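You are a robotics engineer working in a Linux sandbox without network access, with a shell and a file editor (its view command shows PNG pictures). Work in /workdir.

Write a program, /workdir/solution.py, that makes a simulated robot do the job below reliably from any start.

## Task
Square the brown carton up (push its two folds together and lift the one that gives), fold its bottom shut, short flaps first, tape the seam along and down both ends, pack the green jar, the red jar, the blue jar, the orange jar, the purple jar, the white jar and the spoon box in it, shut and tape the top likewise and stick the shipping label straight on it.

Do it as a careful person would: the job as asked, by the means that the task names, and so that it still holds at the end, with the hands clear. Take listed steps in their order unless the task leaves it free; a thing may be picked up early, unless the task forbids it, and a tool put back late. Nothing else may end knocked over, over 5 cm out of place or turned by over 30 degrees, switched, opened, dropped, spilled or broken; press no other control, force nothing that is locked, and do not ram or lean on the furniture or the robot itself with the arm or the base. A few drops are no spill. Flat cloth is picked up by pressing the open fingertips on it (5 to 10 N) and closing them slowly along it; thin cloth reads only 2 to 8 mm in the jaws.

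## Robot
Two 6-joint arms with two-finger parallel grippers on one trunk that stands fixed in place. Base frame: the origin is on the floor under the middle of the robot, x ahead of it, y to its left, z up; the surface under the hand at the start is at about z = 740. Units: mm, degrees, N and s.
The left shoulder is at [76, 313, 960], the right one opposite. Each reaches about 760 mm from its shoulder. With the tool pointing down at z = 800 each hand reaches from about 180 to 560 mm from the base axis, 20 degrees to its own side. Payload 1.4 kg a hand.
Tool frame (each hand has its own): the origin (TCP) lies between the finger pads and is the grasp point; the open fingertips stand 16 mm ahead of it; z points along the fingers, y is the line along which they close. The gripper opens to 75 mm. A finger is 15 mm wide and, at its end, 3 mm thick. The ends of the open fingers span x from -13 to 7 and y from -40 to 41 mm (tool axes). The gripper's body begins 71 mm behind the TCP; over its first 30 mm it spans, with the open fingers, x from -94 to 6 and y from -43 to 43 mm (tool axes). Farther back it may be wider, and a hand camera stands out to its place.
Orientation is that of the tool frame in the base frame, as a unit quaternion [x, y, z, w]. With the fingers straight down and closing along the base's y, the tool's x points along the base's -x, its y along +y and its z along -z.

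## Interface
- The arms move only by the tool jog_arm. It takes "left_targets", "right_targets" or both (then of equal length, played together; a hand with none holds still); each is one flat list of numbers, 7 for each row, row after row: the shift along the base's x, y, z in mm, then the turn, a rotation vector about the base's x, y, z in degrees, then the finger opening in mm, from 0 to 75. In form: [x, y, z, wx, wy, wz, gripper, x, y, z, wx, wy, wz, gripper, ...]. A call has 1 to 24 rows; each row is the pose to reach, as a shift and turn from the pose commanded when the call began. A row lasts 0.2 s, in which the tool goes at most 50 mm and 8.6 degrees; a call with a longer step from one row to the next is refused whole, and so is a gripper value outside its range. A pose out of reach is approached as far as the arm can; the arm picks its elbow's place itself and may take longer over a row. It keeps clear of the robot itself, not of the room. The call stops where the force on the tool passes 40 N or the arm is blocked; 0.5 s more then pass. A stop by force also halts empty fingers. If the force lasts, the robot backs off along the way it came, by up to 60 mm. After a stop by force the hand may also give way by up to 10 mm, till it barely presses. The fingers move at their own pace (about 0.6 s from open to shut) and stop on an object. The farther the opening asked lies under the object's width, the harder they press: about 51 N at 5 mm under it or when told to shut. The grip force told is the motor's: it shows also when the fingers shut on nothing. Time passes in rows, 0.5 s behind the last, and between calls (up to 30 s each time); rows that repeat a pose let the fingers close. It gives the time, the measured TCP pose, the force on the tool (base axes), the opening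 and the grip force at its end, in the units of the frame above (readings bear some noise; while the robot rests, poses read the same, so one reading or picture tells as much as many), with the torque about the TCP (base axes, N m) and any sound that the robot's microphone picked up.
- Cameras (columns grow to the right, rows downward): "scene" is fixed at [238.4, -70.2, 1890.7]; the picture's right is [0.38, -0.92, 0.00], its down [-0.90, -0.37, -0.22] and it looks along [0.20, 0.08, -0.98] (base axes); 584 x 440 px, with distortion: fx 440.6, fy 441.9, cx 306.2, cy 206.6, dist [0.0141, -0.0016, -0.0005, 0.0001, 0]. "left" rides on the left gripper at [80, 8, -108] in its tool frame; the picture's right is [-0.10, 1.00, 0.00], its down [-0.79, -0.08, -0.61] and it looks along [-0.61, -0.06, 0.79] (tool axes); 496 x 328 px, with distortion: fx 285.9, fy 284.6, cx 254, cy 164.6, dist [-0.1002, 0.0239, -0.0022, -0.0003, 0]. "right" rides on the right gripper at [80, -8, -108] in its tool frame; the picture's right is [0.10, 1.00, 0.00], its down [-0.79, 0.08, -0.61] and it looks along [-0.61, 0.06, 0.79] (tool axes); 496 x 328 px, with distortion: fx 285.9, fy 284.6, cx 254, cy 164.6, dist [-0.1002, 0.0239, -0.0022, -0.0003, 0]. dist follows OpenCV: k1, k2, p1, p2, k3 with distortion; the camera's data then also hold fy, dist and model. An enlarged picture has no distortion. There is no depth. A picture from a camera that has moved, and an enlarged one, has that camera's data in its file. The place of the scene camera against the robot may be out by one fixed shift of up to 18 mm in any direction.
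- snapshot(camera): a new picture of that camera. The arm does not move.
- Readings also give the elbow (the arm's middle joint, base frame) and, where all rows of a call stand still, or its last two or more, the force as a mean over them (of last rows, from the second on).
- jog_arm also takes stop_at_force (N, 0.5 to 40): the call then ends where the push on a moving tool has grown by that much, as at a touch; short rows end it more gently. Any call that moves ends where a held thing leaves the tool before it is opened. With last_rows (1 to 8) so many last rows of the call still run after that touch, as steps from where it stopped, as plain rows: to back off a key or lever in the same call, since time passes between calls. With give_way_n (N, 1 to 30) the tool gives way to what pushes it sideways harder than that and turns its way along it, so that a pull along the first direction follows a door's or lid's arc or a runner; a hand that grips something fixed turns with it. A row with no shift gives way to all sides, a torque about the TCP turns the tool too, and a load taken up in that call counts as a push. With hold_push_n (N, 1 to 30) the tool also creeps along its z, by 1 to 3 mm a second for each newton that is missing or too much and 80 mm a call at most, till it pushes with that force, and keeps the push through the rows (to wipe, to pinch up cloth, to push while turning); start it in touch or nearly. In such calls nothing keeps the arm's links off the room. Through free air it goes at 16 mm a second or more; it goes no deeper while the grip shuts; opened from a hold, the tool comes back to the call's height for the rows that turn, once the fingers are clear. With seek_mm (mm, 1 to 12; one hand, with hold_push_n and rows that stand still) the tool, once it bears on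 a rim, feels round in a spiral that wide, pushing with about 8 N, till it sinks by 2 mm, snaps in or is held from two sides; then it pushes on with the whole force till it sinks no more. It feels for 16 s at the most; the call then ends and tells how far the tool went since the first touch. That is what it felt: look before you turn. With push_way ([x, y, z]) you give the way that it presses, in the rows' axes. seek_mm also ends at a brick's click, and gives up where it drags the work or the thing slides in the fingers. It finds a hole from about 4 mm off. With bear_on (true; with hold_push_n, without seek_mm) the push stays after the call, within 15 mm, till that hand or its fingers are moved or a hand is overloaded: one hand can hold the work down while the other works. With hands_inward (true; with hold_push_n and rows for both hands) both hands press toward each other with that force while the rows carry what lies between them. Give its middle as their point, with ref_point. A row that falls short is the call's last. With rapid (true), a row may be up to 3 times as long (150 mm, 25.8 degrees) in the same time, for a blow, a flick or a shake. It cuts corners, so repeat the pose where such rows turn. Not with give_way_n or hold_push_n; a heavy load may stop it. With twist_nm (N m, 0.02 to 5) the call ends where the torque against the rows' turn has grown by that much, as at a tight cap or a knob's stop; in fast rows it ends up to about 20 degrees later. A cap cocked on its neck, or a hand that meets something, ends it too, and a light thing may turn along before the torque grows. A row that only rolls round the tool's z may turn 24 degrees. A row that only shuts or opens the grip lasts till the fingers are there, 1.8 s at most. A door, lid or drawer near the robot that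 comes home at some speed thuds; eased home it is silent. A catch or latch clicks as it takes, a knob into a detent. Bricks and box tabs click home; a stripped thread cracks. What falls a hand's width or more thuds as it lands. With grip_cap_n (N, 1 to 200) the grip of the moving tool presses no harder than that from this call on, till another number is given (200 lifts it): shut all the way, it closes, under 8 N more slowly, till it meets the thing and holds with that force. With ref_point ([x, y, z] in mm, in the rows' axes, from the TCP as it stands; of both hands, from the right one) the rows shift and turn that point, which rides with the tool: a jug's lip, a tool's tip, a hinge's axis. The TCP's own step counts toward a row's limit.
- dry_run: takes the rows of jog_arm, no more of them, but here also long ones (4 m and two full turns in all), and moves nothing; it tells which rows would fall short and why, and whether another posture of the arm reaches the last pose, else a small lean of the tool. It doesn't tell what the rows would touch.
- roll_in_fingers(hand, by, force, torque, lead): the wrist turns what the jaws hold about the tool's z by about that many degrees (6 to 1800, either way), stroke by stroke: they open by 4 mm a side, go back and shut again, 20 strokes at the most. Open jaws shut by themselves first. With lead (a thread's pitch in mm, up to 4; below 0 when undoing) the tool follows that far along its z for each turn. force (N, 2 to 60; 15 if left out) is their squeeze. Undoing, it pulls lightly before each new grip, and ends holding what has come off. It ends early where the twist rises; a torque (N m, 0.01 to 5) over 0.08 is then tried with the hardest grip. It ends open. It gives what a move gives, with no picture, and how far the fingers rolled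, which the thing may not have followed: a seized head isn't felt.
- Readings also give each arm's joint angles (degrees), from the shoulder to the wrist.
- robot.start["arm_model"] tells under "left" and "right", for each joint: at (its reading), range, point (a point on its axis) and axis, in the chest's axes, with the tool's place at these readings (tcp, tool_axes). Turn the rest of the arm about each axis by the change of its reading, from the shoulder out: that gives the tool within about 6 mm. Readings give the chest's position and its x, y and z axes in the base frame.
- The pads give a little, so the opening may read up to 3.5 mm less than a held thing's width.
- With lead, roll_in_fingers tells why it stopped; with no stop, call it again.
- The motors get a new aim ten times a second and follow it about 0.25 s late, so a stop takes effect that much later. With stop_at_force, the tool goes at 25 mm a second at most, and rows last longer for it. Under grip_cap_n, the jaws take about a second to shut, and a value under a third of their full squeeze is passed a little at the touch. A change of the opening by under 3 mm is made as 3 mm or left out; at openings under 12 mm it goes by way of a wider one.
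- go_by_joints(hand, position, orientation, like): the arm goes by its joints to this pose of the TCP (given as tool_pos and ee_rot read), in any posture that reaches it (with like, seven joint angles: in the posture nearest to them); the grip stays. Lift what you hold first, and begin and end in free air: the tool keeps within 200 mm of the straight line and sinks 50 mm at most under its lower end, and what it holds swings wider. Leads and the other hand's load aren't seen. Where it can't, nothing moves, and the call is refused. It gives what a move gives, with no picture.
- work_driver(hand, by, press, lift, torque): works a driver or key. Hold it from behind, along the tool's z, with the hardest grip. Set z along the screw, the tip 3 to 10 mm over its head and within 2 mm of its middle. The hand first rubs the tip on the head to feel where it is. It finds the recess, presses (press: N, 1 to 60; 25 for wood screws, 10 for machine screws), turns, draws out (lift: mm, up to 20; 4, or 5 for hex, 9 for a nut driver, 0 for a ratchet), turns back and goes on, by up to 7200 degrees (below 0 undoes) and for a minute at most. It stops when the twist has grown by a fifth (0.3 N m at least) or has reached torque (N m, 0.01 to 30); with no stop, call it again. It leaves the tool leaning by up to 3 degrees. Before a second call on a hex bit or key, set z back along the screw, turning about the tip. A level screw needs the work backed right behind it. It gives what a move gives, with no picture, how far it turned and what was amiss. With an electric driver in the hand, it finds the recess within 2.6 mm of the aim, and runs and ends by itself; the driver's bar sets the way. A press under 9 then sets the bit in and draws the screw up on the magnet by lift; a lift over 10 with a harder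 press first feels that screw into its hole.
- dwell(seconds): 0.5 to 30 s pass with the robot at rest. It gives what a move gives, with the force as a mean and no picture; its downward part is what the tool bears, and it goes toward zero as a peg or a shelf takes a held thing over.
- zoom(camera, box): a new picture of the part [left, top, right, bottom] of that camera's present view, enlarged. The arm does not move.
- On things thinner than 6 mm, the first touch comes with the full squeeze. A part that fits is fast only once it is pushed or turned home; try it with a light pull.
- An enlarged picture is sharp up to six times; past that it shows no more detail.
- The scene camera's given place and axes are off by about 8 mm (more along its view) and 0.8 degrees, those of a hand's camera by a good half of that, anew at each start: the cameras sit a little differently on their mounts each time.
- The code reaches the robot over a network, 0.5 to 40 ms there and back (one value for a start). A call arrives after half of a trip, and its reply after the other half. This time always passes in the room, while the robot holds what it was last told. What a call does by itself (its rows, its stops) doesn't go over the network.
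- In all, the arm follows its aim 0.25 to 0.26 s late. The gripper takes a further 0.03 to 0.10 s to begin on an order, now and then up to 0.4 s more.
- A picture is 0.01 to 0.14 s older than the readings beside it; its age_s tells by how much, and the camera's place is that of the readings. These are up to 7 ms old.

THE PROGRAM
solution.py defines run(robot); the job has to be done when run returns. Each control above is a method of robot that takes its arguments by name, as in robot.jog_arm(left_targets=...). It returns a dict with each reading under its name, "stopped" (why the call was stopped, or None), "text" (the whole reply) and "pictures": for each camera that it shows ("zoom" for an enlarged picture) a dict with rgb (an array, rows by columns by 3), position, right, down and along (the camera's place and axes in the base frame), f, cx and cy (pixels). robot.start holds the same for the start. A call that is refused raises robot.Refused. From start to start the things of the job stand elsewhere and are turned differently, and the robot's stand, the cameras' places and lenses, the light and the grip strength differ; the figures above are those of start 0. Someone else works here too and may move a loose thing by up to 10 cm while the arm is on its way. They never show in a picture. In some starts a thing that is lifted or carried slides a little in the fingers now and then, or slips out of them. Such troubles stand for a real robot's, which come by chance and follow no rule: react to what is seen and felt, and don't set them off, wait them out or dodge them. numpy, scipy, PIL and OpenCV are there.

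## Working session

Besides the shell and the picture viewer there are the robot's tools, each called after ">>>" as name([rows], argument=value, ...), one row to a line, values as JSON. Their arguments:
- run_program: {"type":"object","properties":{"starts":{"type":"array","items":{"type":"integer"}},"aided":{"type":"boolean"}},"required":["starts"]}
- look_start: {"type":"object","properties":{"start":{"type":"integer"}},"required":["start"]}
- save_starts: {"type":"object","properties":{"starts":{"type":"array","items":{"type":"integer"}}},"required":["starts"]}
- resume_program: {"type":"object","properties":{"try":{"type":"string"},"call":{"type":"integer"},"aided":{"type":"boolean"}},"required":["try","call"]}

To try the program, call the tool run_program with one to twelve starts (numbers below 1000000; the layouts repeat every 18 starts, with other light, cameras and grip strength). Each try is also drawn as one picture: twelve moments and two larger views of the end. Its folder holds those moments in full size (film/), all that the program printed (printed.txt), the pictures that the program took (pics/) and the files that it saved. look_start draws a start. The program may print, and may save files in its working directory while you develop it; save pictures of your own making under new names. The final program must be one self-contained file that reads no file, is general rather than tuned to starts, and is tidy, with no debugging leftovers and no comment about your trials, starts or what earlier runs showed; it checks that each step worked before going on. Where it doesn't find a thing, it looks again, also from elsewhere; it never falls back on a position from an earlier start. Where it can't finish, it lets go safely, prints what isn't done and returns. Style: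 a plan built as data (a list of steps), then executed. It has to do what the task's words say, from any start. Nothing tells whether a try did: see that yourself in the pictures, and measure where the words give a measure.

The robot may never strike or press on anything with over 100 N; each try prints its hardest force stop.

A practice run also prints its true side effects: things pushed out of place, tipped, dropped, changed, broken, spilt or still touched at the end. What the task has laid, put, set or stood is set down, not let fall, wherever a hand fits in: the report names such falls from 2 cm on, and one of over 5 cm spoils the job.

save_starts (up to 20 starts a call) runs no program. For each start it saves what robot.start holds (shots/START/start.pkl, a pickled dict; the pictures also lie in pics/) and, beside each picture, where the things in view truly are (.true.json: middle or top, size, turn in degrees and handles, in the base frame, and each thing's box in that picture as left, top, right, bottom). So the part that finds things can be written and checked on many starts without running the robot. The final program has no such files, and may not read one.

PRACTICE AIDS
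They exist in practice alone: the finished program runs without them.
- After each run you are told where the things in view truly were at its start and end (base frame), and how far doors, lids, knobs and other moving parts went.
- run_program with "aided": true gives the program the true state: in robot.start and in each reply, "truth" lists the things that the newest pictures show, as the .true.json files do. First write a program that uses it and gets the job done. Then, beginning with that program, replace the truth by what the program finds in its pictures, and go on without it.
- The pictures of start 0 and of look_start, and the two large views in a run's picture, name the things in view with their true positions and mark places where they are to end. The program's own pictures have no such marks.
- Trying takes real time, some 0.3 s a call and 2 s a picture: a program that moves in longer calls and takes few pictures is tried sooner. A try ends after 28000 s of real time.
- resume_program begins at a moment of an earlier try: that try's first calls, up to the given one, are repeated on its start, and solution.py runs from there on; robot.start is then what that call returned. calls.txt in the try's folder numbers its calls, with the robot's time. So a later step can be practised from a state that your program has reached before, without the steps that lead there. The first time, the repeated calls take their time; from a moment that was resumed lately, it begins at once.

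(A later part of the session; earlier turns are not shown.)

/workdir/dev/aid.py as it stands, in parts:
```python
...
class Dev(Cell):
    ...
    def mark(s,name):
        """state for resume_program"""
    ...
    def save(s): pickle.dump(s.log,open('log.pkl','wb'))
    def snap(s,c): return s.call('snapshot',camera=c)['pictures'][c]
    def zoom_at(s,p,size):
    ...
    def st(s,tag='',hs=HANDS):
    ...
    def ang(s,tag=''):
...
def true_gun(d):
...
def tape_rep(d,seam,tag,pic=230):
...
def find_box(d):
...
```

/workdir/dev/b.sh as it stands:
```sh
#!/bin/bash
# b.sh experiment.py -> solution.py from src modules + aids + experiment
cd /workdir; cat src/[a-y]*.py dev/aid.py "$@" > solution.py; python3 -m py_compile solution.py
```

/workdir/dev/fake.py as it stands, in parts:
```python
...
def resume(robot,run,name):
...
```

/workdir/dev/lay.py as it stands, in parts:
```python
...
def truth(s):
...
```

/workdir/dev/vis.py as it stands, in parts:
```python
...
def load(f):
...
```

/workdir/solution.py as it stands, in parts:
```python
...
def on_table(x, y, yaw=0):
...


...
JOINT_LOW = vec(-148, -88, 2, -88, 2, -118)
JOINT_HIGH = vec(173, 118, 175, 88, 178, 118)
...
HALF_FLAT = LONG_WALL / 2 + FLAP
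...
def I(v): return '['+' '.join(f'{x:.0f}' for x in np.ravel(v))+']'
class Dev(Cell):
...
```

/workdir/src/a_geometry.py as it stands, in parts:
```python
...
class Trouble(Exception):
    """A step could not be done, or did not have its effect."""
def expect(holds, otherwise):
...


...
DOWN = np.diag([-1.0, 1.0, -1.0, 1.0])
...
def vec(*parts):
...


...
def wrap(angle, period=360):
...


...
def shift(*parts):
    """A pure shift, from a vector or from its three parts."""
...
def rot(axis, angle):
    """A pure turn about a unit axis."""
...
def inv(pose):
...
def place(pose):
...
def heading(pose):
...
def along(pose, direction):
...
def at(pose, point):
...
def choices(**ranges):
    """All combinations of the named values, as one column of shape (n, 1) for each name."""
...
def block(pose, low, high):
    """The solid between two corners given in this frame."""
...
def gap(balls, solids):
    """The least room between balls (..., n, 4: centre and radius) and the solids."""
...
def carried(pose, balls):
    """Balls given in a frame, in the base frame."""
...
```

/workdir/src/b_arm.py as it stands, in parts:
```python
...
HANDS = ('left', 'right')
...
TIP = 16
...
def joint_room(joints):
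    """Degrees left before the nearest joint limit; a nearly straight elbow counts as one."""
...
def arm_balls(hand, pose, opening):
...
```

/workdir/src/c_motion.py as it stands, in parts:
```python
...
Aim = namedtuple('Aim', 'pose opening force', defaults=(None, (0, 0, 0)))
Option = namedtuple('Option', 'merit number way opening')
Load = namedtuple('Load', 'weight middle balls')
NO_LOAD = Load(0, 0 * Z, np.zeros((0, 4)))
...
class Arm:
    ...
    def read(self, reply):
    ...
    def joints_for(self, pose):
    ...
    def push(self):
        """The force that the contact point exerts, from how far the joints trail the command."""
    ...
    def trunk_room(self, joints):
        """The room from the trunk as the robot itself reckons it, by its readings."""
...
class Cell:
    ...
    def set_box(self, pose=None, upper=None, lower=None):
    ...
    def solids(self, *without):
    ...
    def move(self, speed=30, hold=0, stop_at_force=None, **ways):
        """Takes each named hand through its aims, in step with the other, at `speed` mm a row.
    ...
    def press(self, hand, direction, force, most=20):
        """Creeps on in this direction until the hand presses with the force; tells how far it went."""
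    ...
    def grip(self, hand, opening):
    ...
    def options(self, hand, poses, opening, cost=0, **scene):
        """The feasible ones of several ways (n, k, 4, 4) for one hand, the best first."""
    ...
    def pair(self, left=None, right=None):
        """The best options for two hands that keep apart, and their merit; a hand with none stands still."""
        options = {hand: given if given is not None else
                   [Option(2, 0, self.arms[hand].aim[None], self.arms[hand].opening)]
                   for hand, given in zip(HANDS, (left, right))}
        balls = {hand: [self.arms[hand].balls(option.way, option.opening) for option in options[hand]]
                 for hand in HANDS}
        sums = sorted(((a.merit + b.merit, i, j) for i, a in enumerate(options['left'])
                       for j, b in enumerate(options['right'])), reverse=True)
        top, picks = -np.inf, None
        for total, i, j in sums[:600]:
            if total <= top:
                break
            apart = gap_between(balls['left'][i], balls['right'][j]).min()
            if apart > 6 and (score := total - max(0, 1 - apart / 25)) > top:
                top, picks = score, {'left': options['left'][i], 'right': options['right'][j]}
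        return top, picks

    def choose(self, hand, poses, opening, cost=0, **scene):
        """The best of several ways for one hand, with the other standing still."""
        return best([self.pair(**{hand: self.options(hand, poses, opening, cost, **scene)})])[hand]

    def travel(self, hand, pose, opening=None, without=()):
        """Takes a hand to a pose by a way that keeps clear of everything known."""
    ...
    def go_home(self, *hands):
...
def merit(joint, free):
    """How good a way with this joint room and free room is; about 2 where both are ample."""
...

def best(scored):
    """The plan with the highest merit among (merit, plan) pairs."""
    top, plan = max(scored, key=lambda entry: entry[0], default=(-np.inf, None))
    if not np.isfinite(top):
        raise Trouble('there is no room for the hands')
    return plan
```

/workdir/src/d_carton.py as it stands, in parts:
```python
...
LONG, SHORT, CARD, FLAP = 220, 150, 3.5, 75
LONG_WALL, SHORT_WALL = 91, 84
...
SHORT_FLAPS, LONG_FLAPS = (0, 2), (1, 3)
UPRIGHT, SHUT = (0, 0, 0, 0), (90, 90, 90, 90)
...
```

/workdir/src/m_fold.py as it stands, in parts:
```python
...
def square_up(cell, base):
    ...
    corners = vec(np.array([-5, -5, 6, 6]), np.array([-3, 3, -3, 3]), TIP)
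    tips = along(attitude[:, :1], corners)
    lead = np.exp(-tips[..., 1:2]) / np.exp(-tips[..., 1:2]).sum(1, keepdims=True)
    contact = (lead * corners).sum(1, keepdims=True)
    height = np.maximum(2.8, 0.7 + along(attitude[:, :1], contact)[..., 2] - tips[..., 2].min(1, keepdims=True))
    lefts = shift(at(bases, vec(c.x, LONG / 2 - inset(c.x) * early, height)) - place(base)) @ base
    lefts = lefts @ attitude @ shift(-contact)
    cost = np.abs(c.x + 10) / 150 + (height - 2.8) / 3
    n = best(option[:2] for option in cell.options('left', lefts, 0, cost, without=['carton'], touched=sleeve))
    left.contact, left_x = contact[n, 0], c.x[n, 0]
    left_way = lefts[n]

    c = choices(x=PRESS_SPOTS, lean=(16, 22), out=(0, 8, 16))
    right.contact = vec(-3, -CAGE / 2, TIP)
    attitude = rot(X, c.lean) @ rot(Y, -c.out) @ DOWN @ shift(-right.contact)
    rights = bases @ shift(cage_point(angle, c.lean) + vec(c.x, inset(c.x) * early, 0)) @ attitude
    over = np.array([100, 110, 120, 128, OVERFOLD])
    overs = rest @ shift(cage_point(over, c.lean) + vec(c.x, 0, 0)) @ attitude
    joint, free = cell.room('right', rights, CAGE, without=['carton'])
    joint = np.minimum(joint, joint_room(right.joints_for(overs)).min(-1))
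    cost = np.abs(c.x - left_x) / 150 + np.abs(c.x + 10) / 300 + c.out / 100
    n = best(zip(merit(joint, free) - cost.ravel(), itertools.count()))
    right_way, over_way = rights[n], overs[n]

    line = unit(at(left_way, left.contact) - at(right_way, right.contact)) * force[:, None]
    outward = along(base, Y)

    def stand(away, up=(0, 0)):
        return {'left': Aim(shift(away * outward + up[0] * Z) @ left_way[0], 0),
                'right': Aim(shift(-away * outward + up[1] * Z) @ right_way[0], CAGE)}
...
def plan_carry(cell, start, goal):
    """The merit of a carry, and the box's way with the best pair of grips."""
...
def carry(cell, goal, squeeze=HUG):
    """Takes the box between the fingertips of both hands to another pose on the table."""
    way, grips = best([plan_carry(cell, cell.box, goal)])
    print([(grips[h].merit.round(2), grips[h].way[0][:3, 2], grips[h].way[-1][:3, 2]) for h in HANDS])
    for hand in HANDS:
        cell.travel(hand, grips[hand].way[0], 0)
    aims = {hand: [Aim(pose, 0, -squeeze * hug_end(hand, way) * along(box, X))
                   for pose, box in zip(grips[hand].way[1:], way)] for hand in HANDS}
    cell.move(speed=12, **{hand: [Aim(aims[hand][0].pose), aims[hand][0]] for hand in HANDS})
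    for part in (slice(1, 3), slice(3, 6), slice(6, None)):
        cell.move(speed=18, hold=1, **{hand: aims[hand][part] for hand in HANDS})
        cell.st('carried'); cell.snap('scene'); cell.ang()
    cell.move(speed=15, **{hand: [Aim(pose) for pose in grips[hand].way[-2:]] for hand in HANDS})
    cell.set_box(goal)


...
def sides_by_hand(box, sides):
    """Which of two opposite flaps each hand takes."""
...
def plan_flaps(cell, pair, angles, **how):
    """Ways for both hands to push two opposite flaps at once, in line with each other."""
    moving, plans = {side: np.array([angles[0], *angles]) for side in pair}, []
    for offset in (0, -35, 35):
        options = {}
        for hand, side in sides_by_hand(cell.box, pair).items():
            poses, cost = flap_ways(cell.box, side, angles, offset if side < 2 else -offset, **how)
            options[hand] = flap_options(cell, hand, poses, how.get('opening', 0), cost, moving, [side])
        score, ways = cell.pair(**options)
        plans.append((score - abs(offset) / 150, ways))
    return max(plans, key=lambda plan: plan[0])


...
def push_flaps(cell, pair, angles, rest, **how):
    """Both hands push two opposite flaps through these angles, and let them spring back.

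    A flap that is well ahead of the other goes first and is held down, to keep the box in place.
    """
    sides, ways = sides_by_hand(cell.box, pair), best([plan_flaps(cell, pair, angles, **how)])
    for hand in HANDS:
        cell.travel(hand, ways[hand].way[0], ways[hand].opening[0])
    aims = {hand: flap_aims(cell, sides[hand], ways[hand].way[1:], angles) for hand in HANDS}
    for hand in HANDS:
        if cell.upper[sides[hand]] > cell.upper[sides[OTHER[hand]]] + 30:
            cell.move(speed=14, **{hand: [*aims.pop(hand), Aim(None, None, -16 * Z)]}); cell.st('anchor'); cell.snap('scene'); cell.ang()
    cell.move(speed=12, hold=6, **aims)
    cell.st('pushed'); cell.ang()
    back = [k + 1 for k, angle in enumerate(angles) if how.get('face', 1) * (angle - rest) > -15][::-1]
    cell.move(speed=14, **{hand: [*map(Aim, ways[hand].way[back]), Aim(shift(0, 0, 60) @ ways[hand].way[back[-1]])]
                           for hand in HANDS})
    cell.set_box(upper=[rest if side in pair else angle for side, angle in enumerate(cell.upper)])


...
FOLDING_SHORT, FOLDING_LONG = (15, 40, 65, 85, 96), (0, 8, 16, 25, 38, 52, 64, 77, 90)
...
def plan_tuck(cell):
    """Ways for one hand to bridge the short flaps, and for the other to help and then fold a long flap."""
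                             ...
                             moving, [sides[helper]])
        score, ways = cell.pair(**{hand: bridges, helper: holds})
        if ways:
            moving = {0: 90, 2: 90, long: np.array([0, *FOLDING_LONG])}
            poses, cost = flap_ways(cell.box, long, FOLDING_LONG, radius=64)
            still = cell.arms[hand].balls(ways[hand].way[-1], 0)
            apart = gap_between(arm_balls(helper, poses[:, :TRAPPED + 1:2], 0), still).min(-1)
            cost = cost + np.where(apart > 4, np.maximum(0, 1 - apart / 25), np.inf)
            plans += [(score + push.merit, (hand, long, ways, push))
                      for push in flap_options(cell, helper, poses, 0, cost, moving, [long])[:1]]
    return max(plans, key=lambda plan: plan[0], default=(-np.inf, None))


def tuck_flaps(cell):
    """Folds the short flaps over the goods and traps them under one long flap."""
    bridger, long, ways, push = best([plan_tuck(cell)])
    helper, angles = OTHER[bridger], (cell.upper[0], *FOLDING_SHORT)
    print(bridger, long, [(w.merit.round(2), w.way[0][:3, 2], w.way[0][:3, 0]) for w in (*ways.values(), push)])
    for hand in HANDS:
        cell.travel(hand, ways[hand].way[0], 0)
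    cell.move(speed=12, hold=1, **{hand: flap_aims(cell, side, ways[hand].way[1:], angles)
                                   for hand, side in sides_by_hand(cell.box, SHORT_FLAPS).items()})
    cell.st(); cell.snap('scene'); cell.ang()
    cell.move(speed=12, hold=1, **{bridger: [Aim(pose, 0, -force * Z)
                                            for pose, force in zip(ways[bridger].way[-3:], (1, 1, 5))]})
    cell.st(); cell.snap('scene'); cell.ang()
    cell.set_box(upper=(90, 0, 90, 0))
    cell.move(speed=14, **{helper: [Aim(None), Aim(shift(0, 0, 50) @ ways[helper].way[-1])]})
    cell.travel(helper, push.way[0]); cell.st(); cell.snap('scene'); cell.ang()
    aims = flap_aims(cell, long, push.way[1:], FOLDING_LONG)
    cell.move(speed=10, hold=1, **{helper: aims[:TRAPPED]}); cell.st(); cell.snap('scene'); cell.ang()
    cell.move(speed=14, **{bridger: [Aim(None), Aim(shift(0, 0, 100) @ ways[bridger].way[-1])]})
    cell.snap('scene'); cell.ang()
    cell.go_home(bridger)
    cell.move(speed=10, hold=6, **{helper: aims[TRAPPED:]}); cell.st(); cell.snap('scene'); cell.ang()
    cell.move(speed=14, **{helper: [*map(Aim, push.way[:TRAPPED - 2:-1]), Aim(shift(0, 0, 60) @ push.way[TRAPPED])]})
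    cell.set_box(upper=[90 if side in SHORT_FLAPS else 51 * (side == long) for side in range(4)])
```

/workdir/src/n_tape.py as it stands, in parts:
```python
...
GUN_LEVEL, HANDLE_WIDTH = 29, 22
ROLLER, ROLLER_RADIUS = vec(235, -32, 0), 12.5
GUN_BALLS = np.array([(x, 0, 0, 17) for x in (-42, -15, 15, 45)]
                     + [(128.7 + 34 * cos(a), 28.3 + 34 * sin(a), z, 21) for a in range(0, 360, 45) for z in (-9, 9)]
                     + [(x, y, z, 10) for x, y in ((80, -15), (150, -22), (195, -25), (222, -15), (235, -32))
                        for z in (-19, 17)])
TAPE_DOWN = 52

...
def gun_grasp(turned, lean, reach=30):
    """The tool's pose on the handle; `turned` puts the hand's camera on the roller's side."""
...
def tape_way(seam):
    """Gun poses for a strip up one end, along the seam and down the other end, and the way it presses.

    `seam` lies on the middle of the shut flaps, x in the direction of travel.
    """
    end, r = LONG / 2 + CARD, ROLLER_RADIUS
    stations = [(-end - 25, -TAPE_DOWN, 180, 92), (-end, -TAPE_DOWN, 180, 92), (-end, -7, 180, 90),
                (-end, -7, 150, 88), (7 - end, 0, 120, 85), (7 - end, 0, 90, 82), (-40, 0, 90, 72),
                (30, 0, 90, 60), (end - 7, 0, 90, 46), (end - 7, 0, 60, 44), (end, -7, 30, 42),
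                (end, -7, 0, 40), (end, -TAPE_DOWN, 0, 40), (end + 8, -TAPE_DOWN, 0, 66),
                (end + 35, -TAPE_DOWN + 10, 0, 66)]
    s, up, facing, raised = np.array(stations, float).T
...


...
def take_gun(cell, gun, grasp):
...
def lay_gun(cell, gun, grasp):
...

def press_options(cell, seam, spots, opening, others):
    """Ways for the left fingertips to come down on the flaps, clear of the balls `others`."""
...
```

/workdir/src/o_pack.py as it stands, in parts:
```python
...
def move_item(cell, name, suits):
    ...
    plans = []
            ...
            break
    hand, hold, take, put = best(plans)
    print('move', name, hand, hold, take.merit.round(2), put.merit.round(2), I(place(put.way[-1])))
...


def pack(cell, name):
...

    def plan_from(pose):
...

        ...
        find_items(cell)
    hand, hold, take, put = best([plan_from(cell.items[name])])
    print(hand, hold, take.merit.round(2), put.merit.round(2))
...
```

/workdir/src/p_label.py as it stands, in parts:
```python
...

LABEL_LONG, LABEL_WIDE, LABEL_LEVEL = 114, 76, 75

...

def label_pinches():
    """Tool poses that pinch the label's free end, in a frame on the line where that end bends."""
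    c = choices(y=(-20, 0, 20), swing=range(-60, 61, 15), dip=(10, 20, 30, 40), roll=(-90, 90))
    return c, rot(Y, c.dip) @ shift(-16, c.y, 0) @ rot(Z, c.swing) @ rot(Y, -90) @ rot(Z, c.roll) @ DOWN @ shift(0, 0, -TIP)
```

```bash
cd /workdir; python3 - <<'E'
p='src/n_tape.py'; s=open(p).read()
i=s.index('def press_options(')
s=s[:i]+'''def lid(box):
    """The frame in the middle of the shut upper flaps, x along the seam toward the left hand."""
    return box @ rot(Z, 90 * sides_by_hand(box, SHORT_FLAPS)['left']) @ shift(0, 0, LONG_WALL / 2 + CARD)


def lid_solid(seam):
    return block(seam, (-LONG / 2 - CARD, -SHORT / 2 - CARD, -LONG_WALL), (LONG / 2 + CARD, SHORT / 2 + CARD, 0))


# Fingertips coming down on the lid: their heights, and their openings where each takes one long flap.
DESCENT, SPREAD = vec(75, 38, 25, 12, 0), vec(58, 56, 44, 36, 32)


def press_options(cell, hand, seam, spots, opening, others):
    """Ways for fingertips to come down on one of these spots of the lid, clear of the balls `others`."""
    shut = not np.any(opening)
    c = choices(spot=range(len(spots)), spin=range(0, 360, 45 if shut else 180), lean=range(-60, 61, 15),
                tilt=range(-60, 61, 20) if shut else (0,))
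    x, y = np.array(spots, float)[c.spot.astype(int)].transpose(2, 0, 1)
    poses = seam @ shift(x, y, DESCENT) @ rot(X, c.tilt) @ rot(Y, c.lean) @ rot(Z, c.spin) @ DOWN @ shift(-1, 0, -TIP)
    nearest = spatial.cKDTree(others[..., :3].reshape(-1, 3))
    balls = arm_balls(hand, poses[:, ::4], np.max(opening))
    apart, which = nearest.query(balls[..., :3], 4)
    apart = (apart - others[..., 3].ravel()[which] - balls[..., 3:]).min((1, 2, 3))
    cost = np.hypot(c.lean, c.tilt).ravel() / 200 + np.where(apart > 10, np.maximum(0, 1 - apart / 40), np.inf)
    return cell.options(hand, poses, opening, cost, without=['carton'], touched=[lid_solid(seam)])


def bear_down(cell, hand, option, force, springy=False):
    """Comes down on the lid and stays there pressing; `springy` flaps resist all the way."""
    forces = vec(0, 0.2, 0.6, 0.8, 0.9) if springy else vec(0, 0, 0, 0, 0.6)
    cell.travel(hand, option.way[0], option.opening[0])
    cell.move(speed=10, **{hand: [Aim(pose, opening, -share * force * Z)
                                  for pose, opening, share in zip(option.way, option.opening, forces)]})
    cell.press(hand, -Z, force)


def let_up(cell, hand, sideways=0 * Z):
    pose = cell.arms[hand].aim
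    cell.move(speed=12, **{hand: [Aim(None), Aim(shift(0, 0, 12) @ pose), Aim(shift(sideways + 60 * Z) @ pose)]})


# The left hand holds the flaps shut up to this station, and the box still from that one on.
TACKED, CROSSED = 7, 9
TAPE_GRASP, TURN_GRASP = gun_grasp(1, 20), gun_grasp(0, 0)


def plan_tape(cell, box):
    """The merit of taping a box that stands like this, and the left hand's two holds."""
    arm, seam = cell.arms['right'], lid(box)
    guns, _ = tape_way(seam)
    poses = guns @ TAPE_GRASP
    balls = np.concatenate([arm_balls('right', poses, HANDLE_WIDTH), carried(guns, GUN_BALLS)], -2)
    joints = arm.joints_for(poses)
    score = merit(joint_room(joints).min(), min(gap(balls, cell.solids('carton', 'gun')).min(),
                                                arm.trunk_room(joints).min()))
    if np.isfinite(score):
        first = press_options(cell, 'left', seam, [(80, 0), (95, 0)], SPREAD, balls[:TACKED + 1])
        second = press_options(cell, 'left', seam, [(x, y) for x in (-70, 0, 60) for y in (-50, 50)], 0, balls[CROSSED:])
        if first and second:
            return score + min(first[0].merit, second[0].merit), (first[0], second[0])
    return -np.inf, None


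def tape(cell):
    """Runs a strip over the seam with the gun in the right hand, while the left holds the flaps down."""
    arm, seam = cell.arms['right'], lid(cell.box)
    first, second = best([plan_tape(cell, cell.box)])
    guns, presses = tape_way(seam)
    onward = np.cross(presses, along(seam, Y))
    forces = [0 * Z, *(ROLLER_PUSH * presses + 1.5 * onward)[1:-2], 4 * presses[-2], 0 * Z]
    aims = [Aim(gun @ TAPE_GRASP, None, force) for gun, force in zip(guns, forces)]
    bear_down(cell, 'left', first, 19, springy=True); cell.st('held'); cell.snap('scene'); cell.ang()
    cell.set_box(upper=SHUT)
    cell.travel('right', shift(0, 0, 40) @ aims[0].pose)
    arm.contact = at(inv(TAPE_GRASP), ROLLER)
    cell.move(speed=12, hold=1, right=[aims[0], Aim(aims[1].pose)])
    cell.move(speed=8, hold=4, right=aims[1]); tape_rep(cell, seam, 1)
    cell.move(speed=7, hold=1, right=aims[2:TACKED + 1]); tape_rep(cell, seam, TACKED)
    let_up(cell, 'left', along(seam, 40 * X))
    cell.go_home('left')
    cell.move(speed=9, hold=1, right=aims[TACKED + 1:CROSSED + 1]); tape_rep(cell, seam, CROSSED)
    bear_down(cell, 'left', second, 16)
    cell.move(speed=8, hold=1, right=aims[CROSSED + 1:-2]); tape_rep(cell, seam, 'down')
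    cell.move(speed=8, hold=1, right=aims[-2:]); tape_rep(cell, seam, 'cut')
    arm.contact = TIP * Z
    let_up(cell, 'left')
    cell.go_home('left')
    cell.move(speed=15, right=Aim(shift(0, 0, 110) @ arm.aim))
'''
s=s.replace("(-40, 0, 90, 72),\n                (30, 0, 90, 60), (end - 7, 0, 90, 46), (end - 7, 0, 60, 44),","(-40, 0, 90, 72),\n                (0, 0, 90, 66), (40, 0, 90, 58), (82, 0, 90, 50), (end - 7, 0, 90, 46), (end - 7, 0, 60, 44),")
s=s.replace("TAPE_DOWN = 52","TAPE_DOWN, ROLLER_PUSH = 52, 7.5")
open(p,'w').write(s)
E
cat > dev/x14.py <<'E'
def run(robot):
    d=resume(robot,'052','moved'); d.n=396; cell=d
    try:
        tuck_flaps(d); d.go_home(*HANDS); find_box(d); d.ang(); d.mark('tucked')
        push_flaps(d,LONG_FLAPS,FOLDING_LONG,51,radius=62); d.go_home(*HANDS); find_box(d); d.ang(); d.mark('shut')
        print(plan_tape(d,d.box)[0])
        d.snap('scene'); take_gun(d,true_gun(d),TAPE_GRASP); d.mark('gun')
        tape(d); lay_gun(d,d.spot,TAPE_GRASP); d.go_home('right'); find_box(d); d.ang(); d.mark('taped')
    finally: d.save()
E
dev/b.sh dev/x14.py; python3 dev/fake.py 2>&1 | tail -22 | cut -c1-170
```

```text
[mark tucked: call 416 t=41]
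[419] anchor |L p[498 3 897] e[-0 0 -0] F[-0. -0.  0.] w0 |R p[348 -66 808] e[-44 -34 -33] F[-0.  0.  0.] w0
     lw=90 rw=90 bbf=90 lbf=90 rbf=90 fbf=90 ltf=6 rtf=5 [477 -4 787] y-71 t90
[421] pushed |L p[411 -14 832] e[-6 11 -12] F[-0. -0.  0.] w0 |R p[348 -66 808] e[-44 -34 -33] F[-0.  0.  0.] w0
     lw=90 rw=90 bbf=90 lbf=90 rbf=90 fbf=90 ltf=6 rtf=5 [477 -4 787] y-71 t90
     lw=90 rw=90 bbf=90 lbf=90 rbf=90 fbf=90 ltf=6 rtf=5 [477 -4 787] y-71 t90
[mark shut: call 424 t=66]
-inf
[mark gun: call 429 t=76]
Traceback (most recent call last):
  File "/workdir/dev/fake.py", line 27, in <module>
    S.run(Fake(int(sys.argv[1]) if len(sys.argv)>1 else 6))
    ~~~~~^^^^^^^^^^^^^^^^^^^^^^^^^^^^^^^^^^^^^^^^^^^^^^^^^^
  File "/workdir/solution.py", line 1434, in run
    tape(d); lay_gun(d,d.spot,TAPE_GRASP); d.go_home('right'); find_box(d); d.ang(); d.mark('taped')
    ~~~~^^^
  File "/workdir/solution.py", line 1132, in tape
    first, second = best([plan_tape(cell, cell.box)])
                    ~~~~^^^^^^^^^^^^^^^^^^^^^^^^^^^^^
  File "/workdir/solution.py", line 611, in best
    raise Trouble('there is no room for the hands')
solution.Trouble: there is no room for the hands
```

```bash
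cd /workdir; sed -i 's/Aim(None, None, -16 \* Z)\]}); cell.st(.anchor.)/Aim(None, None, -10 * Z)]}); cell.st("anchor")/' src/m_fold.py; cat > dev/t30.py <<'E'
import sys,pickle,time; sys.path.insert(0,'/workdir'); sys.path.insert(0,'/workdir/dev')
from solution import *
class R: start=pickle.load(open('/workdir/shots/6/start.pkl','rb'))
d=Dev(R()); arm=d.arms['right']
for z in (49,HALF_FLAT):
  print('z',z)
  for yaw in (90,105,120,135,150):
    for y in (-100,-30,40):
      o=''
      for x in (340,380,420,460,500):
        box=on_table(x,y,yaw)@shift(0,0,z); seam=lid(box); guns,_=tape_way(seam); poses=guns@TAPE_GRASP; J=arm.joints_for(poses)
        room=np.minimum(J-JOINT_LOW,JOINT_HIGH-J); room[:,2]=np.minimum(room[:,2],(J[:,2]-22)/2); k,j=np.unravel_index(room.argmin(),room.shape)
        o+=f'  {room.min():4.0f}(s{k:2d} J{j+1}) t{arm.trunk_room(J).min():3.0f}'
      print(yaw,f'{y:4d}',o)
E
dev/b.sh dev/x14.py; python3 dev/t30.py
```

```text
z 49
90 -100   -167(s13 J4) t-73  -141(s13 J4) t-51  -133(s13 J3) t-56  -135(s13 J3) t-53  -143(s13 J3) t-49
90  -30   -239(s13 J4) t-86  -215(s13 J4) t-81  -199(s13 J3) t-85  -198(s13 J3) t-82  -203(s13 J3) t-80
90   40   -317(s13 J4) t-88  -296(s13 J4) t-84  -276(s13 J4) t-77  -271(s13 J3) t-73  -274(s13 J3) t-77
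105 -100     12(s13 J5) t-19    15(s13 J5) t 23    18(s13 J5) t 52    21(s13 J5) t 83    19(s13 J3) t119
105  -30   -124(s13 J3) t-52  -115(s13 J3) t-14  -112(s13 J3) t  3  -115(s13 J3) t  2  -121(s13 J3) t-14
105   40   -185(s13 J3) t-86  -175(s13 J3) t-82  -171(s13 J3) t-83  -173(s13 J3) t-83  -178(s13 J3) t-85
120 -100     16(s13 J5) t 10    20(s13 J5) t 25    25(s13 J5) t 29    29(s13 J5) t 50    34(s13 J5) t 82
120  -30     16(s13 J5) t-21    20(s13 J5) t -2    24(s13 J5) t 16    27(s13 J3) t 45    25(s13 J3) t 74
120   40     -1(s13 J3) t-52     6(s13 J3) t-43     7(s13 J3) t-31     5(s13 J3) t  5    -0(s13 J3) t 43
135 -100     21(s13 J5) t-32    27(s13 J5) t  3    33(s13 J5) t 25    36(s 0 J3) t 35    29(s 0 J3) t 61
135  -30     23(s13 J5) t-27    27(s13 J5) t  2    32(s13 J5) t 25    36(s 2 J3) t 35    30(s 0 J3) t 61
135   40     24(s13 J5) t-69    28(s13 J5) t-39    32(s13 J5) t-13    32(s13 J3) t 25    28(s 2 J3) t 50
150 -100     23(s15 J3) t-72    23(s14 J3) t-28    21(s14 J3) t 16    21(s14 J3) t 31    12(s 0 J3) t 55
150  -30     30(s13 J5) t-64    35(s15 J3) t-24    32(s 0 J3) t 15    24(s 0 J3) t 31    14(s 0 J3) t 55
150   40     32(s13 J5) t-50    37(s 2 J3) t-18    31(s 0 J3) t 13    23(s 0 J3) t 31    11(s 0 J3) t 55
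z 120.5
90 -100   -195(s13 J4) t-83  -170(s13 J4) t-66  -154(s13 J3) t-54  -155(s13 J3) t-49  -162(s13 J3) t-78
90  -30   -267(s13 J4) t-87  -243(s13 J4) t-94  -223(s13 J4) t-88  -219(s13 J3) t-84  -224(s13 J3) t-90
90   40   -344(s13 J4) t-87  -323(s13 J4) t-84  -303(s13 J4) t-81  -292(s13 J3) t-79  -294(s13 J3) t-75
105 -100      9(s13 J3) t 46    14(s13 J3) t 64    15(s13 J3) t 86    14(s13 J3) t110    11(s13 J3) t127
105  -30   -147(s13 J4) t-58  -135(s13 J3) t-42  -132(s13 J3) t-42  -133(s13 J3) t-40  -139(s13 J3) t-38
105   40   -208(s13 J4) t-84  -196(s13 J3) t-78  -191(s13 J3) t-79  -192(s13 J3) t-75  -197(s13 J3) t-79
120 -100     16(s13 J5) t 11    20(s13 J5) t 38    25(s13 J5) t 63    29(s13 J5) t 87    32(s 2 J3) t108
120  -30     16(s13 J5) t  8    20(s13 J5) t 35    22(s13 J3) t 53    21(s13 J3) t 70    19(s12 J3) t 94
120   40   -121(s13 J3) t-24  -115(s13 J3) t  7  -113(s13 J3) t 21  -114(s13 J3) t 21  -118(s13 J3) t  9
135 -100     21(s13 J5) t-32    27(s13 J5) t  3    33(s13 J5) t 35    28(s 2 J3) t 67    21(s 2 J3) t 95
135  -30     23(s13 J5) t-27    27(s13 J5) t  2    32(s13 J5) t 31    28(s 2 J3) t 59    21(s 2 J3) t 83
135   40     24(s13 J5) t-27    26(s12 J3) t-14    27(s12 J3) t 14    26(s 2 J3) t 48    19(s 2 J3) t 74
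150 -100     27(s13 J5) t-72    30(s 2 J3) t-28    24(s 0 J3) t 16    14(s 0 J3) t 58  -109(s 0 J3) t -3
150  -30     30(s13 J5) t-64    31(s 2 J3) t-24    25(s 2 J3) t 15    16(s 0 J3) t 50  -105(s 0 J3) t 18
150   40     32(s13 J5) t-50    29(s 2 J3) t-18    22(s 2 J3) t 14    13(s 2 J3) t 39  -110(s 0 J3) t -3
```

```bash
cd /workdir; cat > dev/x14.py <<'E'
def run(robot):
    d=resume(robot,'052','moved'); d.n=396; cell=d
    try:
        carry(d,on_table(430,-65,117)@shift(0,0,49),9); d.go_home(*HANDS); find_box(d); d.ang(); d.mark('moved')
        tuck_flaps(d); d.go_home(*HANDS); find_box(d); d.ang(); d.mark('tucked')
        push_flaps(d,LONG_FLAPS,FOLDING_LONG,51,radius=62); d.go_home(*HANDS); find_box(d); d.ang(); d.mark('shut')
        print(plan_tape(d,d.box)[0])
        d.snap('scene'); take_gun(d,true_gun(d),TAPE_GRASP); d.mark('gun')
        tape(d); lay_gun(d,d.spot,TAPE_GRASP); d.go_home('right'); find_box(d); d.ang(); d.mark('taped')
    finally: d.save()
E
dev/b.sh dev/x14.py; python3 dev/fake.py 2>&1 | grep -v lw= | tail -22 | cut -c1-170
```

```text
[416]  |L p[521 -20 899] e[-0 0 -0] F[-0. -0. -0.] w0 |R p[390 -31 819] e[0 -8 -13] F[-0. -0. -0.] w0
[418]  |L p[445 -48 872] e[-13 4 -9] F[-0. -0. -0.] w0 |R p[390 -31 819] e[0 -8 -13] F[-0. -0. -0.] w0
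[423]  |L p[439 -51 828] e[-2 9 -14] F[ 0. -0. -0.] w0 |R p[346 -351 1029] e[-0 0 -0] F[ 0. -0. -0.] w0
[mark tucked: call 427 t=56]
[430] anchor |L p[426 -37 819] e[-16 23 -25] F[-0. -0. -0.] w0 |R p[342 -109 897] e[-0 -0 -0] F[ 0. -0.  0.] w0
[432] pushed |L p[426 -37 819] e[-16 23 -25] F[-0. -0. -0.] w0 |R p[402 -81 828] e[-16 -11 -13] F[ 0.  0. -0.] w0
[mark shut: call 435 t=83]
-inf
[mark gun: call 440 t=92]
Traceback (most recent call last):
  File "/workdir/dev/fake.py", line 27, in <module>
    S.run(Fake(int(sys.argv[1]) if len(sys.argv)>1 else 6))
    ~~~~~^^^^^^^^^^^^^^^^^^^^^^^^^^^^^^^^^^^^^^^^^^^^^^^^^^
  File "/workdir/solution.py", line 1435, in run
    tape(d); lay_gun(d,d.spot,TAPE_GRASP); d.go_home('right'); find_box(d); d.ang(); d.mark('taped')
    ~~~~^^^
  File "/workdir/solution.py", line 1132, in tape
    first, second = best([plan_tape(cell, cell.box)])
                    ~~~~^^^^^^^^^^^^^^^^^^^^^^^^^^^^^
  File "/workdir/solution.py", line 611, in best
    raise Trouble('there is no room for the hands')
solution.Trouble: there is no room for the hands
```

```bash
cd /workdir; cat > dev/t31.py <<'E'
import sys,pickle,time; sys.path.insert(0,'/workdir'); sys.path.insert(0,'/workdir/dev')
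from solution import *
d=resume(None,'052','moved'); arm=d.arms['right']; print(list(d.things))
for z in (49,HALF_FLAT):
 for x,y,yaw in ((430,-65,117),(440,-80,120),(420,-100,110),(380,-100,120),(460,-30,130)):
    box=on_table(x,y,yaw)@shift(0,0,z); seam=lid(box); guns,_=tape_way(seam); poses=guns@TAPE_GRASP; J=arm.joints_for(poses)
    balls = np.concatenate([arm_balls('right', poses, HANDLE_WIDTH), carried(guns, GUN_BALLS)], -2)
    t0=time.time()
    f=press_options(d, 'left', seam, [(80, 0), (95, 0)], SPREAD, balls[:TACKED + 1]); s=press_options(d, 'left', seam, [(x, y) for x in (-70, 0, 60) for y in (-50, 50)], 0, balls[CROSSED:])
    print(z,x,y,yaw,I(joint_room(J).min()),{n:int(gap(balls,t).min()) for n,t in d.things.items() if n not in('carton','gun')},I(arm.trunk_room(J).min()),[round(o[0].merit,2) if o else None for o in(f,s)],round(time.time()-t0,2))
    for T in (6,5):
        f=press_options(d, 'left', seam, [(80, 0), (95, 0)], SPREAD, balls[:T + 1]); print('    ',T,f and round(f[0].merit,2),end='')
    print()
E
python3 dev/t31.py
```

```text
['table', 'carton', 'robot', 'feeder', 'gun', 'basket']
49 430 -65 117 [25] {'table': 36, 'robot': 49, 'feeder': 112, 'basket': 215} [32] [np.float64(1.74), None] 0.89
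     6 2.01     5 2.15
49 440 -80 120 [28] {'table': 36, 'robot': 51, 'feeder': 104, 'basket': 232} [33] [np.float64(1.74), None] 0.79
     6 2.01     5 2.14
49 420 -100 110 [21] {'table': 36, 'robot': 55, 'feeder': 72, 'basket': 221} [36] [np.float64(1.74), None] 0.82
     6 2.01     5 2.14
49 380 -100 120 [21] {'table': 36, 'robot': 38, 'feeder': 86, 'basket': 259} [22] [np.float64(1.73), np.float64(1.37)] 0.82
     6 2.01     5 2.16
49 460 -30 130 [35] {'table': 36, 'robot': 52, 'feeder': 171, 'basket': 218} [34] [np.float64(1.74), np.float64(1.36)] 0.79
     6 2.01     5 2.16
120.5 430 -65 117 [25] {'table': 107, 'robot': 84, 'feeder': 153, 'basket': 263} [68] [np.float64(1.74), None] 0.69
     6 2.01     5 2.1
120.5 440 -80 120 [28] {'table': 107, 'robot': 87, 'feeder': 146, 'basket': 279} [70] [np.float64(1.74), None] 0.71
     6 2.01     5 2.08
120.5 420 -100 110 [21] {'table': 107, 'robot': 96, 'feeder': 124, 'basket': 279} [80] [np.float64(1.74), None] 0.71
     6 2.01     5 2.08
120.5 380 -100 120 [21] {'table': 107, 'robot': 51, 'feeder': 133, 'basket': 296} [35] [np.float64(1.74), None] 0.67
     6 2.01     5 2.11
120.5 460 -30 130 [33] {'table': 107, 'robot': 78, 'feeder': 205, 'basket': 256} [61] [np.float64(1.74), None] 0.69
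     6 2.01     5 2.11
```

```bash
cd /workdir; cat > dev/t31.py <<'E'
import sys,pickle,time; sys.path.insert(0,'/workdir'); sys.path.insert(0,'/workdir/dev')
from solution import *
d=resume(None,'052','moved'); arm=d.arms['right']; L=d.arms['left']
for z in (49,HALF_FLAT):
 for x,y,yaw in ((430,-65,117),(420,-100,110),(380,-100,120),(460,-30,130),(420,-60,135),(420,-100,145)):
    box=on_table(x,y,yaw)@shift(0,0,z); seam=lid(box); guns,_=tape_way(seam); poses=guns@TAPE_GRASP; J=arm.joints_for(poses)
    balls = np.concatenate([arm_balls('right', poses, HANDLE_WIDTH), carried(guns, GUN_BALLS)], -2)[CROSSED:]
    c=choices(x=range(-90,91,30),y=(-58,58),spin=range(0,360,30),lean=range(-60,61,15),tilt=range(-60,61,15))
    P=seam@shift(c.x,c.y,0*c.x)@rot(X,c.tilt)@rot(Y,c.lean)@rot(Z,c.spin)@DOWN@shift(-1,0,-TIP)
    jr=joint_room(L.joints_for(P))[:,0]; ok=np.where(jr>3)[0]
    B=arm_balls('left',P[ok,0],0); t=spatial.cKDTree(balls[...,:3].reshape(-1,3)); a,w=t.query(B[...,:3],4); ap=(a-balls[...,3].ravel()[w]-B[...,3:]).min((1,2))
    j,f=d.room('left',P[ok],0,without=['carton'],touched=[lid_solid(seam)])
    sc=np.minimum(np.minimum(ap,40)/2,np.minimum(j,f)); 
    print(z,x,y,yaw,len(ok))
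    for n in np.argsort(-sc)[:3]: print('    ',[int(v[ok[n],0]) for v in c],I((ap[n],j[n],f[n])))
E
python3 dev/t31.py
```

```text
49 430 -65 117 3884
     [90, -58, 150, 60, 60] [2 17 6]
     [90, -58, 180, 60, 45] [2 25 15]
     [90, -58, 210, 60, 45] [-1 24 7]
49 420 -100 110 3630
     [90, -58, 180, 60, 60] [-6 15 6]
     [0, 58, 120, 0, -60] [-9 4 4]
     [90, -58, 300, 45, 45] [-15 28 -6]
49 380 -100 120 3994
     [90, -58, 180, 60, 45] [28 33 15]
     [90, -58, 150, 45, 45] [26 33 30]
     [90, -58, 120, 45, 60] [26 21 22]
49 460 -30 130 3920
     [90, -58, 180, 60, 45] [28 32 15]
     [90, -58, 150, 45, 45] [27 32 30]
     [90, -58, 120, 45, 60] [26 20 22]
49 420 -60 135 4033
     [30, -58, 120, 30, 60] [41 25 33]
     [0, -58, 120, 45, 60] [38 31 22]
     [30, -58, 120, 45, 60] [38 30 22]
49 420 -100 145 3647
     [30, -58, 180, 30, 45] [48 38 32]
     [-90, -58, 270, 30, 0] [48 21 42]
     [-90, -58, 60, 30, 45] [46 27 35]
120.5 430 -65 117 3569
     [90, -58, 150, 60, 60] [-0 17 6]
     [90, -58, 210, 60, 45] [-2 24 7]
     [90, -58, 300, 45, 30] [-2 24 -3]
120.5 420 -100 110 3358
     [90, -58, 180, 60, 60] [-17 15 6]
     [90, -58, 240, 60, 45] [-17 22 -7]
     [90, -58, 210, 60, 60] [-17 15 -8]
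120.5 380 -100 120 3696
     [90, -58, 180, 45, 30] [17 43 39]
     [90, -58, 180, 60, 45] [16 33 15]
     [90, -58, 150, 45, 45] [15 33 30]
120.5 460 -30 130 3635
     [90, -58, 150, 60, 60] [14 24 6]
     [90, -58, 180, 60, 60] [13 23 6]
     [90, -58, 180, 60, 45] [12 32 15]
120.5 420 -60 135 3732
     [30, -58, 120, 45, 60] [37 30 22]
     [30, -58, 150, 45, 45] [35 41 30]
     [60, -58, 120, 30, 60] [33 24 33]
120.5 420 -100 145 3369
     [-30, -58, 150, 30, 60] [80 28 29]
     [-30, -58, 150, 45, 45] [47 38 20]
     [-60, -58, 120, 45, 60] [66 37 22]
```

```bash
cd /workdir; python3 - <<'E'
p='src/n_tape.py'; s=open(p).read()
s=s.replace("""        second = press_options(cell, 'left', seam, [(x, y) for x in (-70, 0, 60) for y in (-50, 50)], 0, balls[CROSSED:])
        if first and second:
            return score + min(first[0].merit, second[0].merit), (first[0], second[0])""",
"""        second = press_options(cell, 'left', seam, [(x, -55) for x in (-40, 20, 80)], 0, balls[CROSSED:])
        if first and second:
            return weakest(score, first[0].merit, second[0].merit), (first[0], second[0])""")
s=s.replace("spin=range(0, 360, 45 if shut else 180)","spin=range(0, 360, 30 if shut else 180)")
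open(p,'w').write(s)

p='src/c_motion.py'; s=open(p).read()
s=s.replace("sums = sorted(((a.merit + b.merit, i, j)","sums = sorted(((weakest(a.merit, b.merit), i, j)")
s=s.replace("(score := total - max(0, 1 - apart / 25))","(score := total - max(0, 0.7 - apart / 35))")
s=s.replace("[Option(2, 0, self","[Option(2.3, 0, self")
s=s.replace('''def best(scored):
    """The plan with the highest merit among (merit, plan) pairs."""
    top, plan = max(scored, key=lambda entry: entry[0], default=(-np.inf, None))
    if not np.isfinite(top):
        raise Trouble('there is no room for the hands')
    return plan''','''def weakest(*merits):
    """The merit of several ways that are all needed."""
    return (min(merits) + sum(merits) / len(merits)) / 2


def top(scored):
    """The (merit, plan) pair with the highest merit."""
    return max(scored, key=lambda entry: entry[0], default=(-np.inf, None))


def best(*scored):
    score, plan = top(scored)
    expect(np.isfinite(score), 'there is no room for the hands')
    return plan''')
s=s.replace("top, picks = -np.inf, None","record, picks = -np.inf, None").replace("if total <= top:","if total <= record:").replace("/ 35)) > top:","/ 35)) > record:").replace("top, picks = score,","record, picks = score,").replace("return top, picks","return record, picks")
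s=s.replace("best([self.pair(**{hand: self.options(hand, poses, opening, cost, **scene)})])","best(self.pair(**{hand: self.options(hand, poses, opening, cost, **scene)}))")
open(p,'w').write(s)

p='src/m_fold.py'; s=open(p).read()
s=s.replace("best(option[:2] for option in cell.options('left', lefts, 0, cost, without=['carton'], touched=sleeve))","best(*(option[:2] for option in cell.options('left', lefts, 0, cost, without=['carton'], touched=sleeve)))")
s=s.replace("best(zip(merit","best(*zip(merit")
s=s.replace("best([plan_carry(cell, cell.box, goal)])","best(plan_carry(cell, cell.box, goal))").replace("best([plan_flaps(cell, pair, angles, **how)])","best(plan_flaps(cell, pair, angles, **how))").replace("best([plan_tuck(cell)])","best(plan_tuck(cell))")
s=s.replace("return max(plans, key=lambda plan: plan[0])","return top(plans)").replace("return max(plans, key=lambda plan: plan[0], default=(-np.inf, None))","return top(plans)")
s=s.replace("(score + push.merit, (hand, long","(weakest(score, push.merit), (hand, long").replace("abs(offset) / 150, ways","abs(offset) / 300, ways")
open(p,'w').write(s)
p='src/n_tape.py'; s=open(p).read()
s=s.replace("best([plan_tape(cell, cell.box)])","best(plan_tape(cell))").replace("def plan_tape(cell, box):","def plan_tape(cell):").replace("arm, seam = cell.arms['right'], lid(box)","arm, seam = cell.arms['right'], lid(cell.box)").replace("of taping a box that stands like this,","of taping the box where it stands,")
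open(p,'w').write(s)
p='src/o_pack.py'; s=open(p).read()
s=s.replace("best(plans)","best(*plans)").replace("best([plan_from(cell.items[name])])","best(plan_from(cell.items[name]))")
open(p,'w').write(s)

p='src/p_label.py'; s=open(p).read()
s=s[:s.index('def label_pinches')]+'''def label_pinches():
    """Tool poses that pinch the label's free end, in a frame on the line where that end bends."""
    c = choices(y=(-20, 0, 20), swing=range(-60, 61, 15), dip=(20, 30, 40), roll=(-90, 90))
    pinches = (rot(Y, c.dip) @ shift(-16, c.y, 0) @ rot(Z, c.swing) @ rot(Y, -90) @ rot(Z, c.roll)
               @ DOWN @ shift(0, 0, -TIP))
    return pinches, (c.dip / 60 + np.abs(c.swing) / 200).ravel() - 0.6


def label_goals(box):
    """Places for the label: on one long flap, its long side along the seam."""
    return [lid(box) @ rot(Z, turn) @ shift(0, y, 0) for turn in (0, 180) for y in (-33, 33)]


def wipe_options(cell, hand, goal, start, end):
    """Ways to stroke along the label with shut fingertips that trail behind the hand."""
    c = choices(spin=range(0, 360, 30), lean=(5, 20, 35, 50), tilt=range(-45, 46, 15))
    stops = shift(vec(start, start, start, end, end), 0, vec(50, 15, 0, 0, 50))
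    poses = (goal @ stops @ rot(X, c.tilt) @ rot(Y, np.sign(end - start) * c.lean) @ rot(Z, c.spin)
             @ DOWN @ shift(-1, 0, -TIP))
    return cell.options(hand, poses, 0, np.hypot(c.lean - 25, c.tilt) / 200, without=['carton'],
                        touched=[lid_solid(lid(cell.box))])


def plan_label(cell):
    """The right hand's ways to the label and onto the box, and the left hand's hold on it."""
    pinches, cost = label_pinches()
    takes = cell.label @ shift(LABEL_FREE - LABEL_LONG / 2, 0, 2) @ pinches
    level = shift(0, 0, place(cell.label)[2] - at(takes, TIP * Z)[..., 2]) @ takes
    takes = np.concatenate([shift(along(cell.label, -35 * X)) @ level, level, takes], 1)
    taking = merit(*cell.room('right', takes, 26, without=['feeder'], touched=cell.things['feeder']))
    hanging, heights = LABEL_LONG - LABEL_FREE, vec(80, 55, 36, 18, 2)
    rolling = shift(LABEL_LONG / 2 - np.sqrt(hanging ** 2 - np.minimum(heights, 55) ** 2), 0, heights)
    rolling = np.array([*rolling, shift(-28, 0, 4) @ rolling[-1], shift(-60, 0, 50) @ rolling[-1]])
    plans = []
    for goal in label_goals(cell.box):
        lays = cell.options('right', goal @ rolling @ pinches, 10, cost + np.maximum(0, 2 - taking),
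                            without=['carton'], touched=[lid_solid(lid(cell.box))])
        for lay, wipe in zip(lays[:1], wipe_options(cell, 'right', goal, -5, -LABEL_LONG / 2 - 5)):
            busy = arm_balls('right', np.array([*lay.way[4:], *wipe.way]), 10)
            plans += [(weakest(lay.merit, wipe.merit, hold.merit), (takes[lay.number], lay, wipe, hold))
                      for hold in press_options(cell, 'left', goal, [(45, 0)], 0, busy)[:1]]
    return top(plans)


def stick_label(cell):
    """Peels the label off its feeder, rolls it onto the lid from its far end and strokes it down."""
    arm = cell.arms['right']
    take, lay, wipe, hold = best(plan_label(cell))
    print(lay.merit, wipe.merit, hold.merit, lay.way[-1][:3, 2], wipe.way[0][:3, 2], hold.way[0][:3, 2])
    cell.travel('right', take[0], 26)
    cell.move(speed=10, hold=1, right=map(Aim, take[1:]))
    cell.grip('right', 0)
    cell.move(speed=10, right=[Aim(shift(along(cell.label, step)) @ take[-1]) for step in ((-5, 0, 12), (-30, 0, 100))])
    drooping = cell.label @ shift(LABEL_FREE - LABEL_LONG / 2, 0, 2) @ rot(Y, 40)
    arm.load = Load(0, 0 * Z, carried(inv(take[-1]) @ drooping, vec(vec(20, 55, 90).repeat(2), [-28, 28] * 3, 0, 15)))
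    cell.travel('right', lay.way[0]); label_rep(cell, 'over')
    arm.load = NO_LOAD
    cell.move(speed=7, hold=1, right=map(Aim, lay.way[1:5])); label_rep(cell, 'laid')
    bear_down(cell, 'left', hold, 12)
    cell.grip('right', 8)
    cell.move(speed=7, right=map(Aim, lay.way[5:])); label_rep(cell, 'out')
    cell.travel('right', wipe.way[0], 0)
    cell.move(speed=8, right=[Aim(pose, 0, -force * Z) for pose, force in zip(wipe.way, (0, 0, 4, 4, 0))])
    label_rep(cell, 'wiped')
    cell.go_home('right')
    let_up(cell, 'left')
    cell.go_home('left')
'''
s=s.replace("LABEL_LONG, LABEL_WIDE, LABEL_LEVEL = 114, 76, 75","LABEL_LONG, LABEL_WIDE, LABEL_FREE, LABEL_LEVEL = 114, 76, 28, 75")
open(p,'w').write(s)
E
cat >> dev/aid.py <<'E'
def label_rep(d,tag,size=260):
    d.zoom_at(at(lid(d.box),(0,0,20)),size); t=d.truth['shipping label']; print(tag,I(at(inv(lid(d.box)),t['centre'])),round(wrap(t['yaw']-90-heading(d.box),180)),t['tilt'],t['foot_top_z'],'' if t['name'] in d.fresh else 'STALE'); d.ang()
E
cat > dev/x14.py <<'E'
def run(robot):
    d=resume(robot,'052','moved'); d.n=396; cell=d; d.label=shift(483,-465,815)
    try:
        tuck_flaps(d); d.go_home(*HANDS); find_box(d); d.ang(); d.mark('tucked')
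        push_flaps(d,LONG_FLAPS,FOLDING_LONG,51,radius=62); d.go_home(*HANDS); find_box(d); d.ang(); d.mark('shut')
        carry(d,on_table(440,-60,132)@shift(0,0,49),9); d.go_home(*HANDS); find_box(d); d.ang(); d.mark('moved')
        print(plan_tape(d)[0])
        d.snap('scene'); take_gun(d,true_gun(d),TAPE_GRASP); d.mark('gun')
        tape(d); lay_gun(d,d.spot,TAPE_GRASP); d.go_home('right'); find_box(d); d.ang(); d.mark('taped')
        print(plan_label(d)[0]); stick_label(d); label_rep(d,'end')
    finally: d.save()
E
dev/b.sh dev/x14.py; python3 dev/fake.py 2>&1 | grep -v lw= | tail -22 | cut -c1-170
```

```text
[mark shut: call 424 t=65]
[(np.float64(2.21), array([-0. , -0.7, -0.7]), array([ 0.3, -0.7, -0.7])), (np.float64(2.15), array([ 0.3,  0.7, -0.6]), array([ 0. ,  0.8, -0.6]))]
[428] carried |L p[378 59 841] e[13 -9 12] F[-0.  0.  0.] w0 |R p[441 -123 841] e[-22 19 9] F[-0. -0.  0.] w0
[430] carried |L p[385 18 848] e[23 -8 18] F[-0.  0.  0.] w0 |R p[491 -128 843] e[-28 17 11] F[ 0. -0.  0.] w0
[432] carried |L p[386 18 830] e[23 -8 19] F[-0.  0.  0.] w0 |R p[491 -128 824] e[-28 17 11] F[ 0.  0. -0.] w0
[mark moved: call 436 t=85]
1.7185123499968473
[mark gun: call 441 t=94]
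[463] held |L p[326 58 756] e[-50 48 -62] F[ 0. -0. -0.] w32 |R p[349 -368 830] e[11 6 10] F[-0.8 -1.2 -6.1] w0
[mark taped: call 518 t=190]
-inf
Traceback (most recent call last):
  File "/workdir/dev/fake.py", line 27, in <module>
    S.run(Fake(int(sys.argv[1]) if len(sys.argv)>1 else 6))
    ~~~~~^^^^^^^^^^^^^^^^^^^^^^^^^^^^^^^^^^^^^^^^^^^^^^^^^^
  File "/workdir/solution.py", line 1509, in run
    print(plan_label(d)[0]); stick_label(d); label_rep(d,'end')
                             ~~~~~~~~~~~^^^
  File "/workdir/solution.py", line 1378, in stick_label
    take, lay, wipe, hold = best(plan_label(cell))
    ^^^^^^^^^^^^^^^^^^^^^
TypeError: cannot unpack non-iterable NoneType object
```

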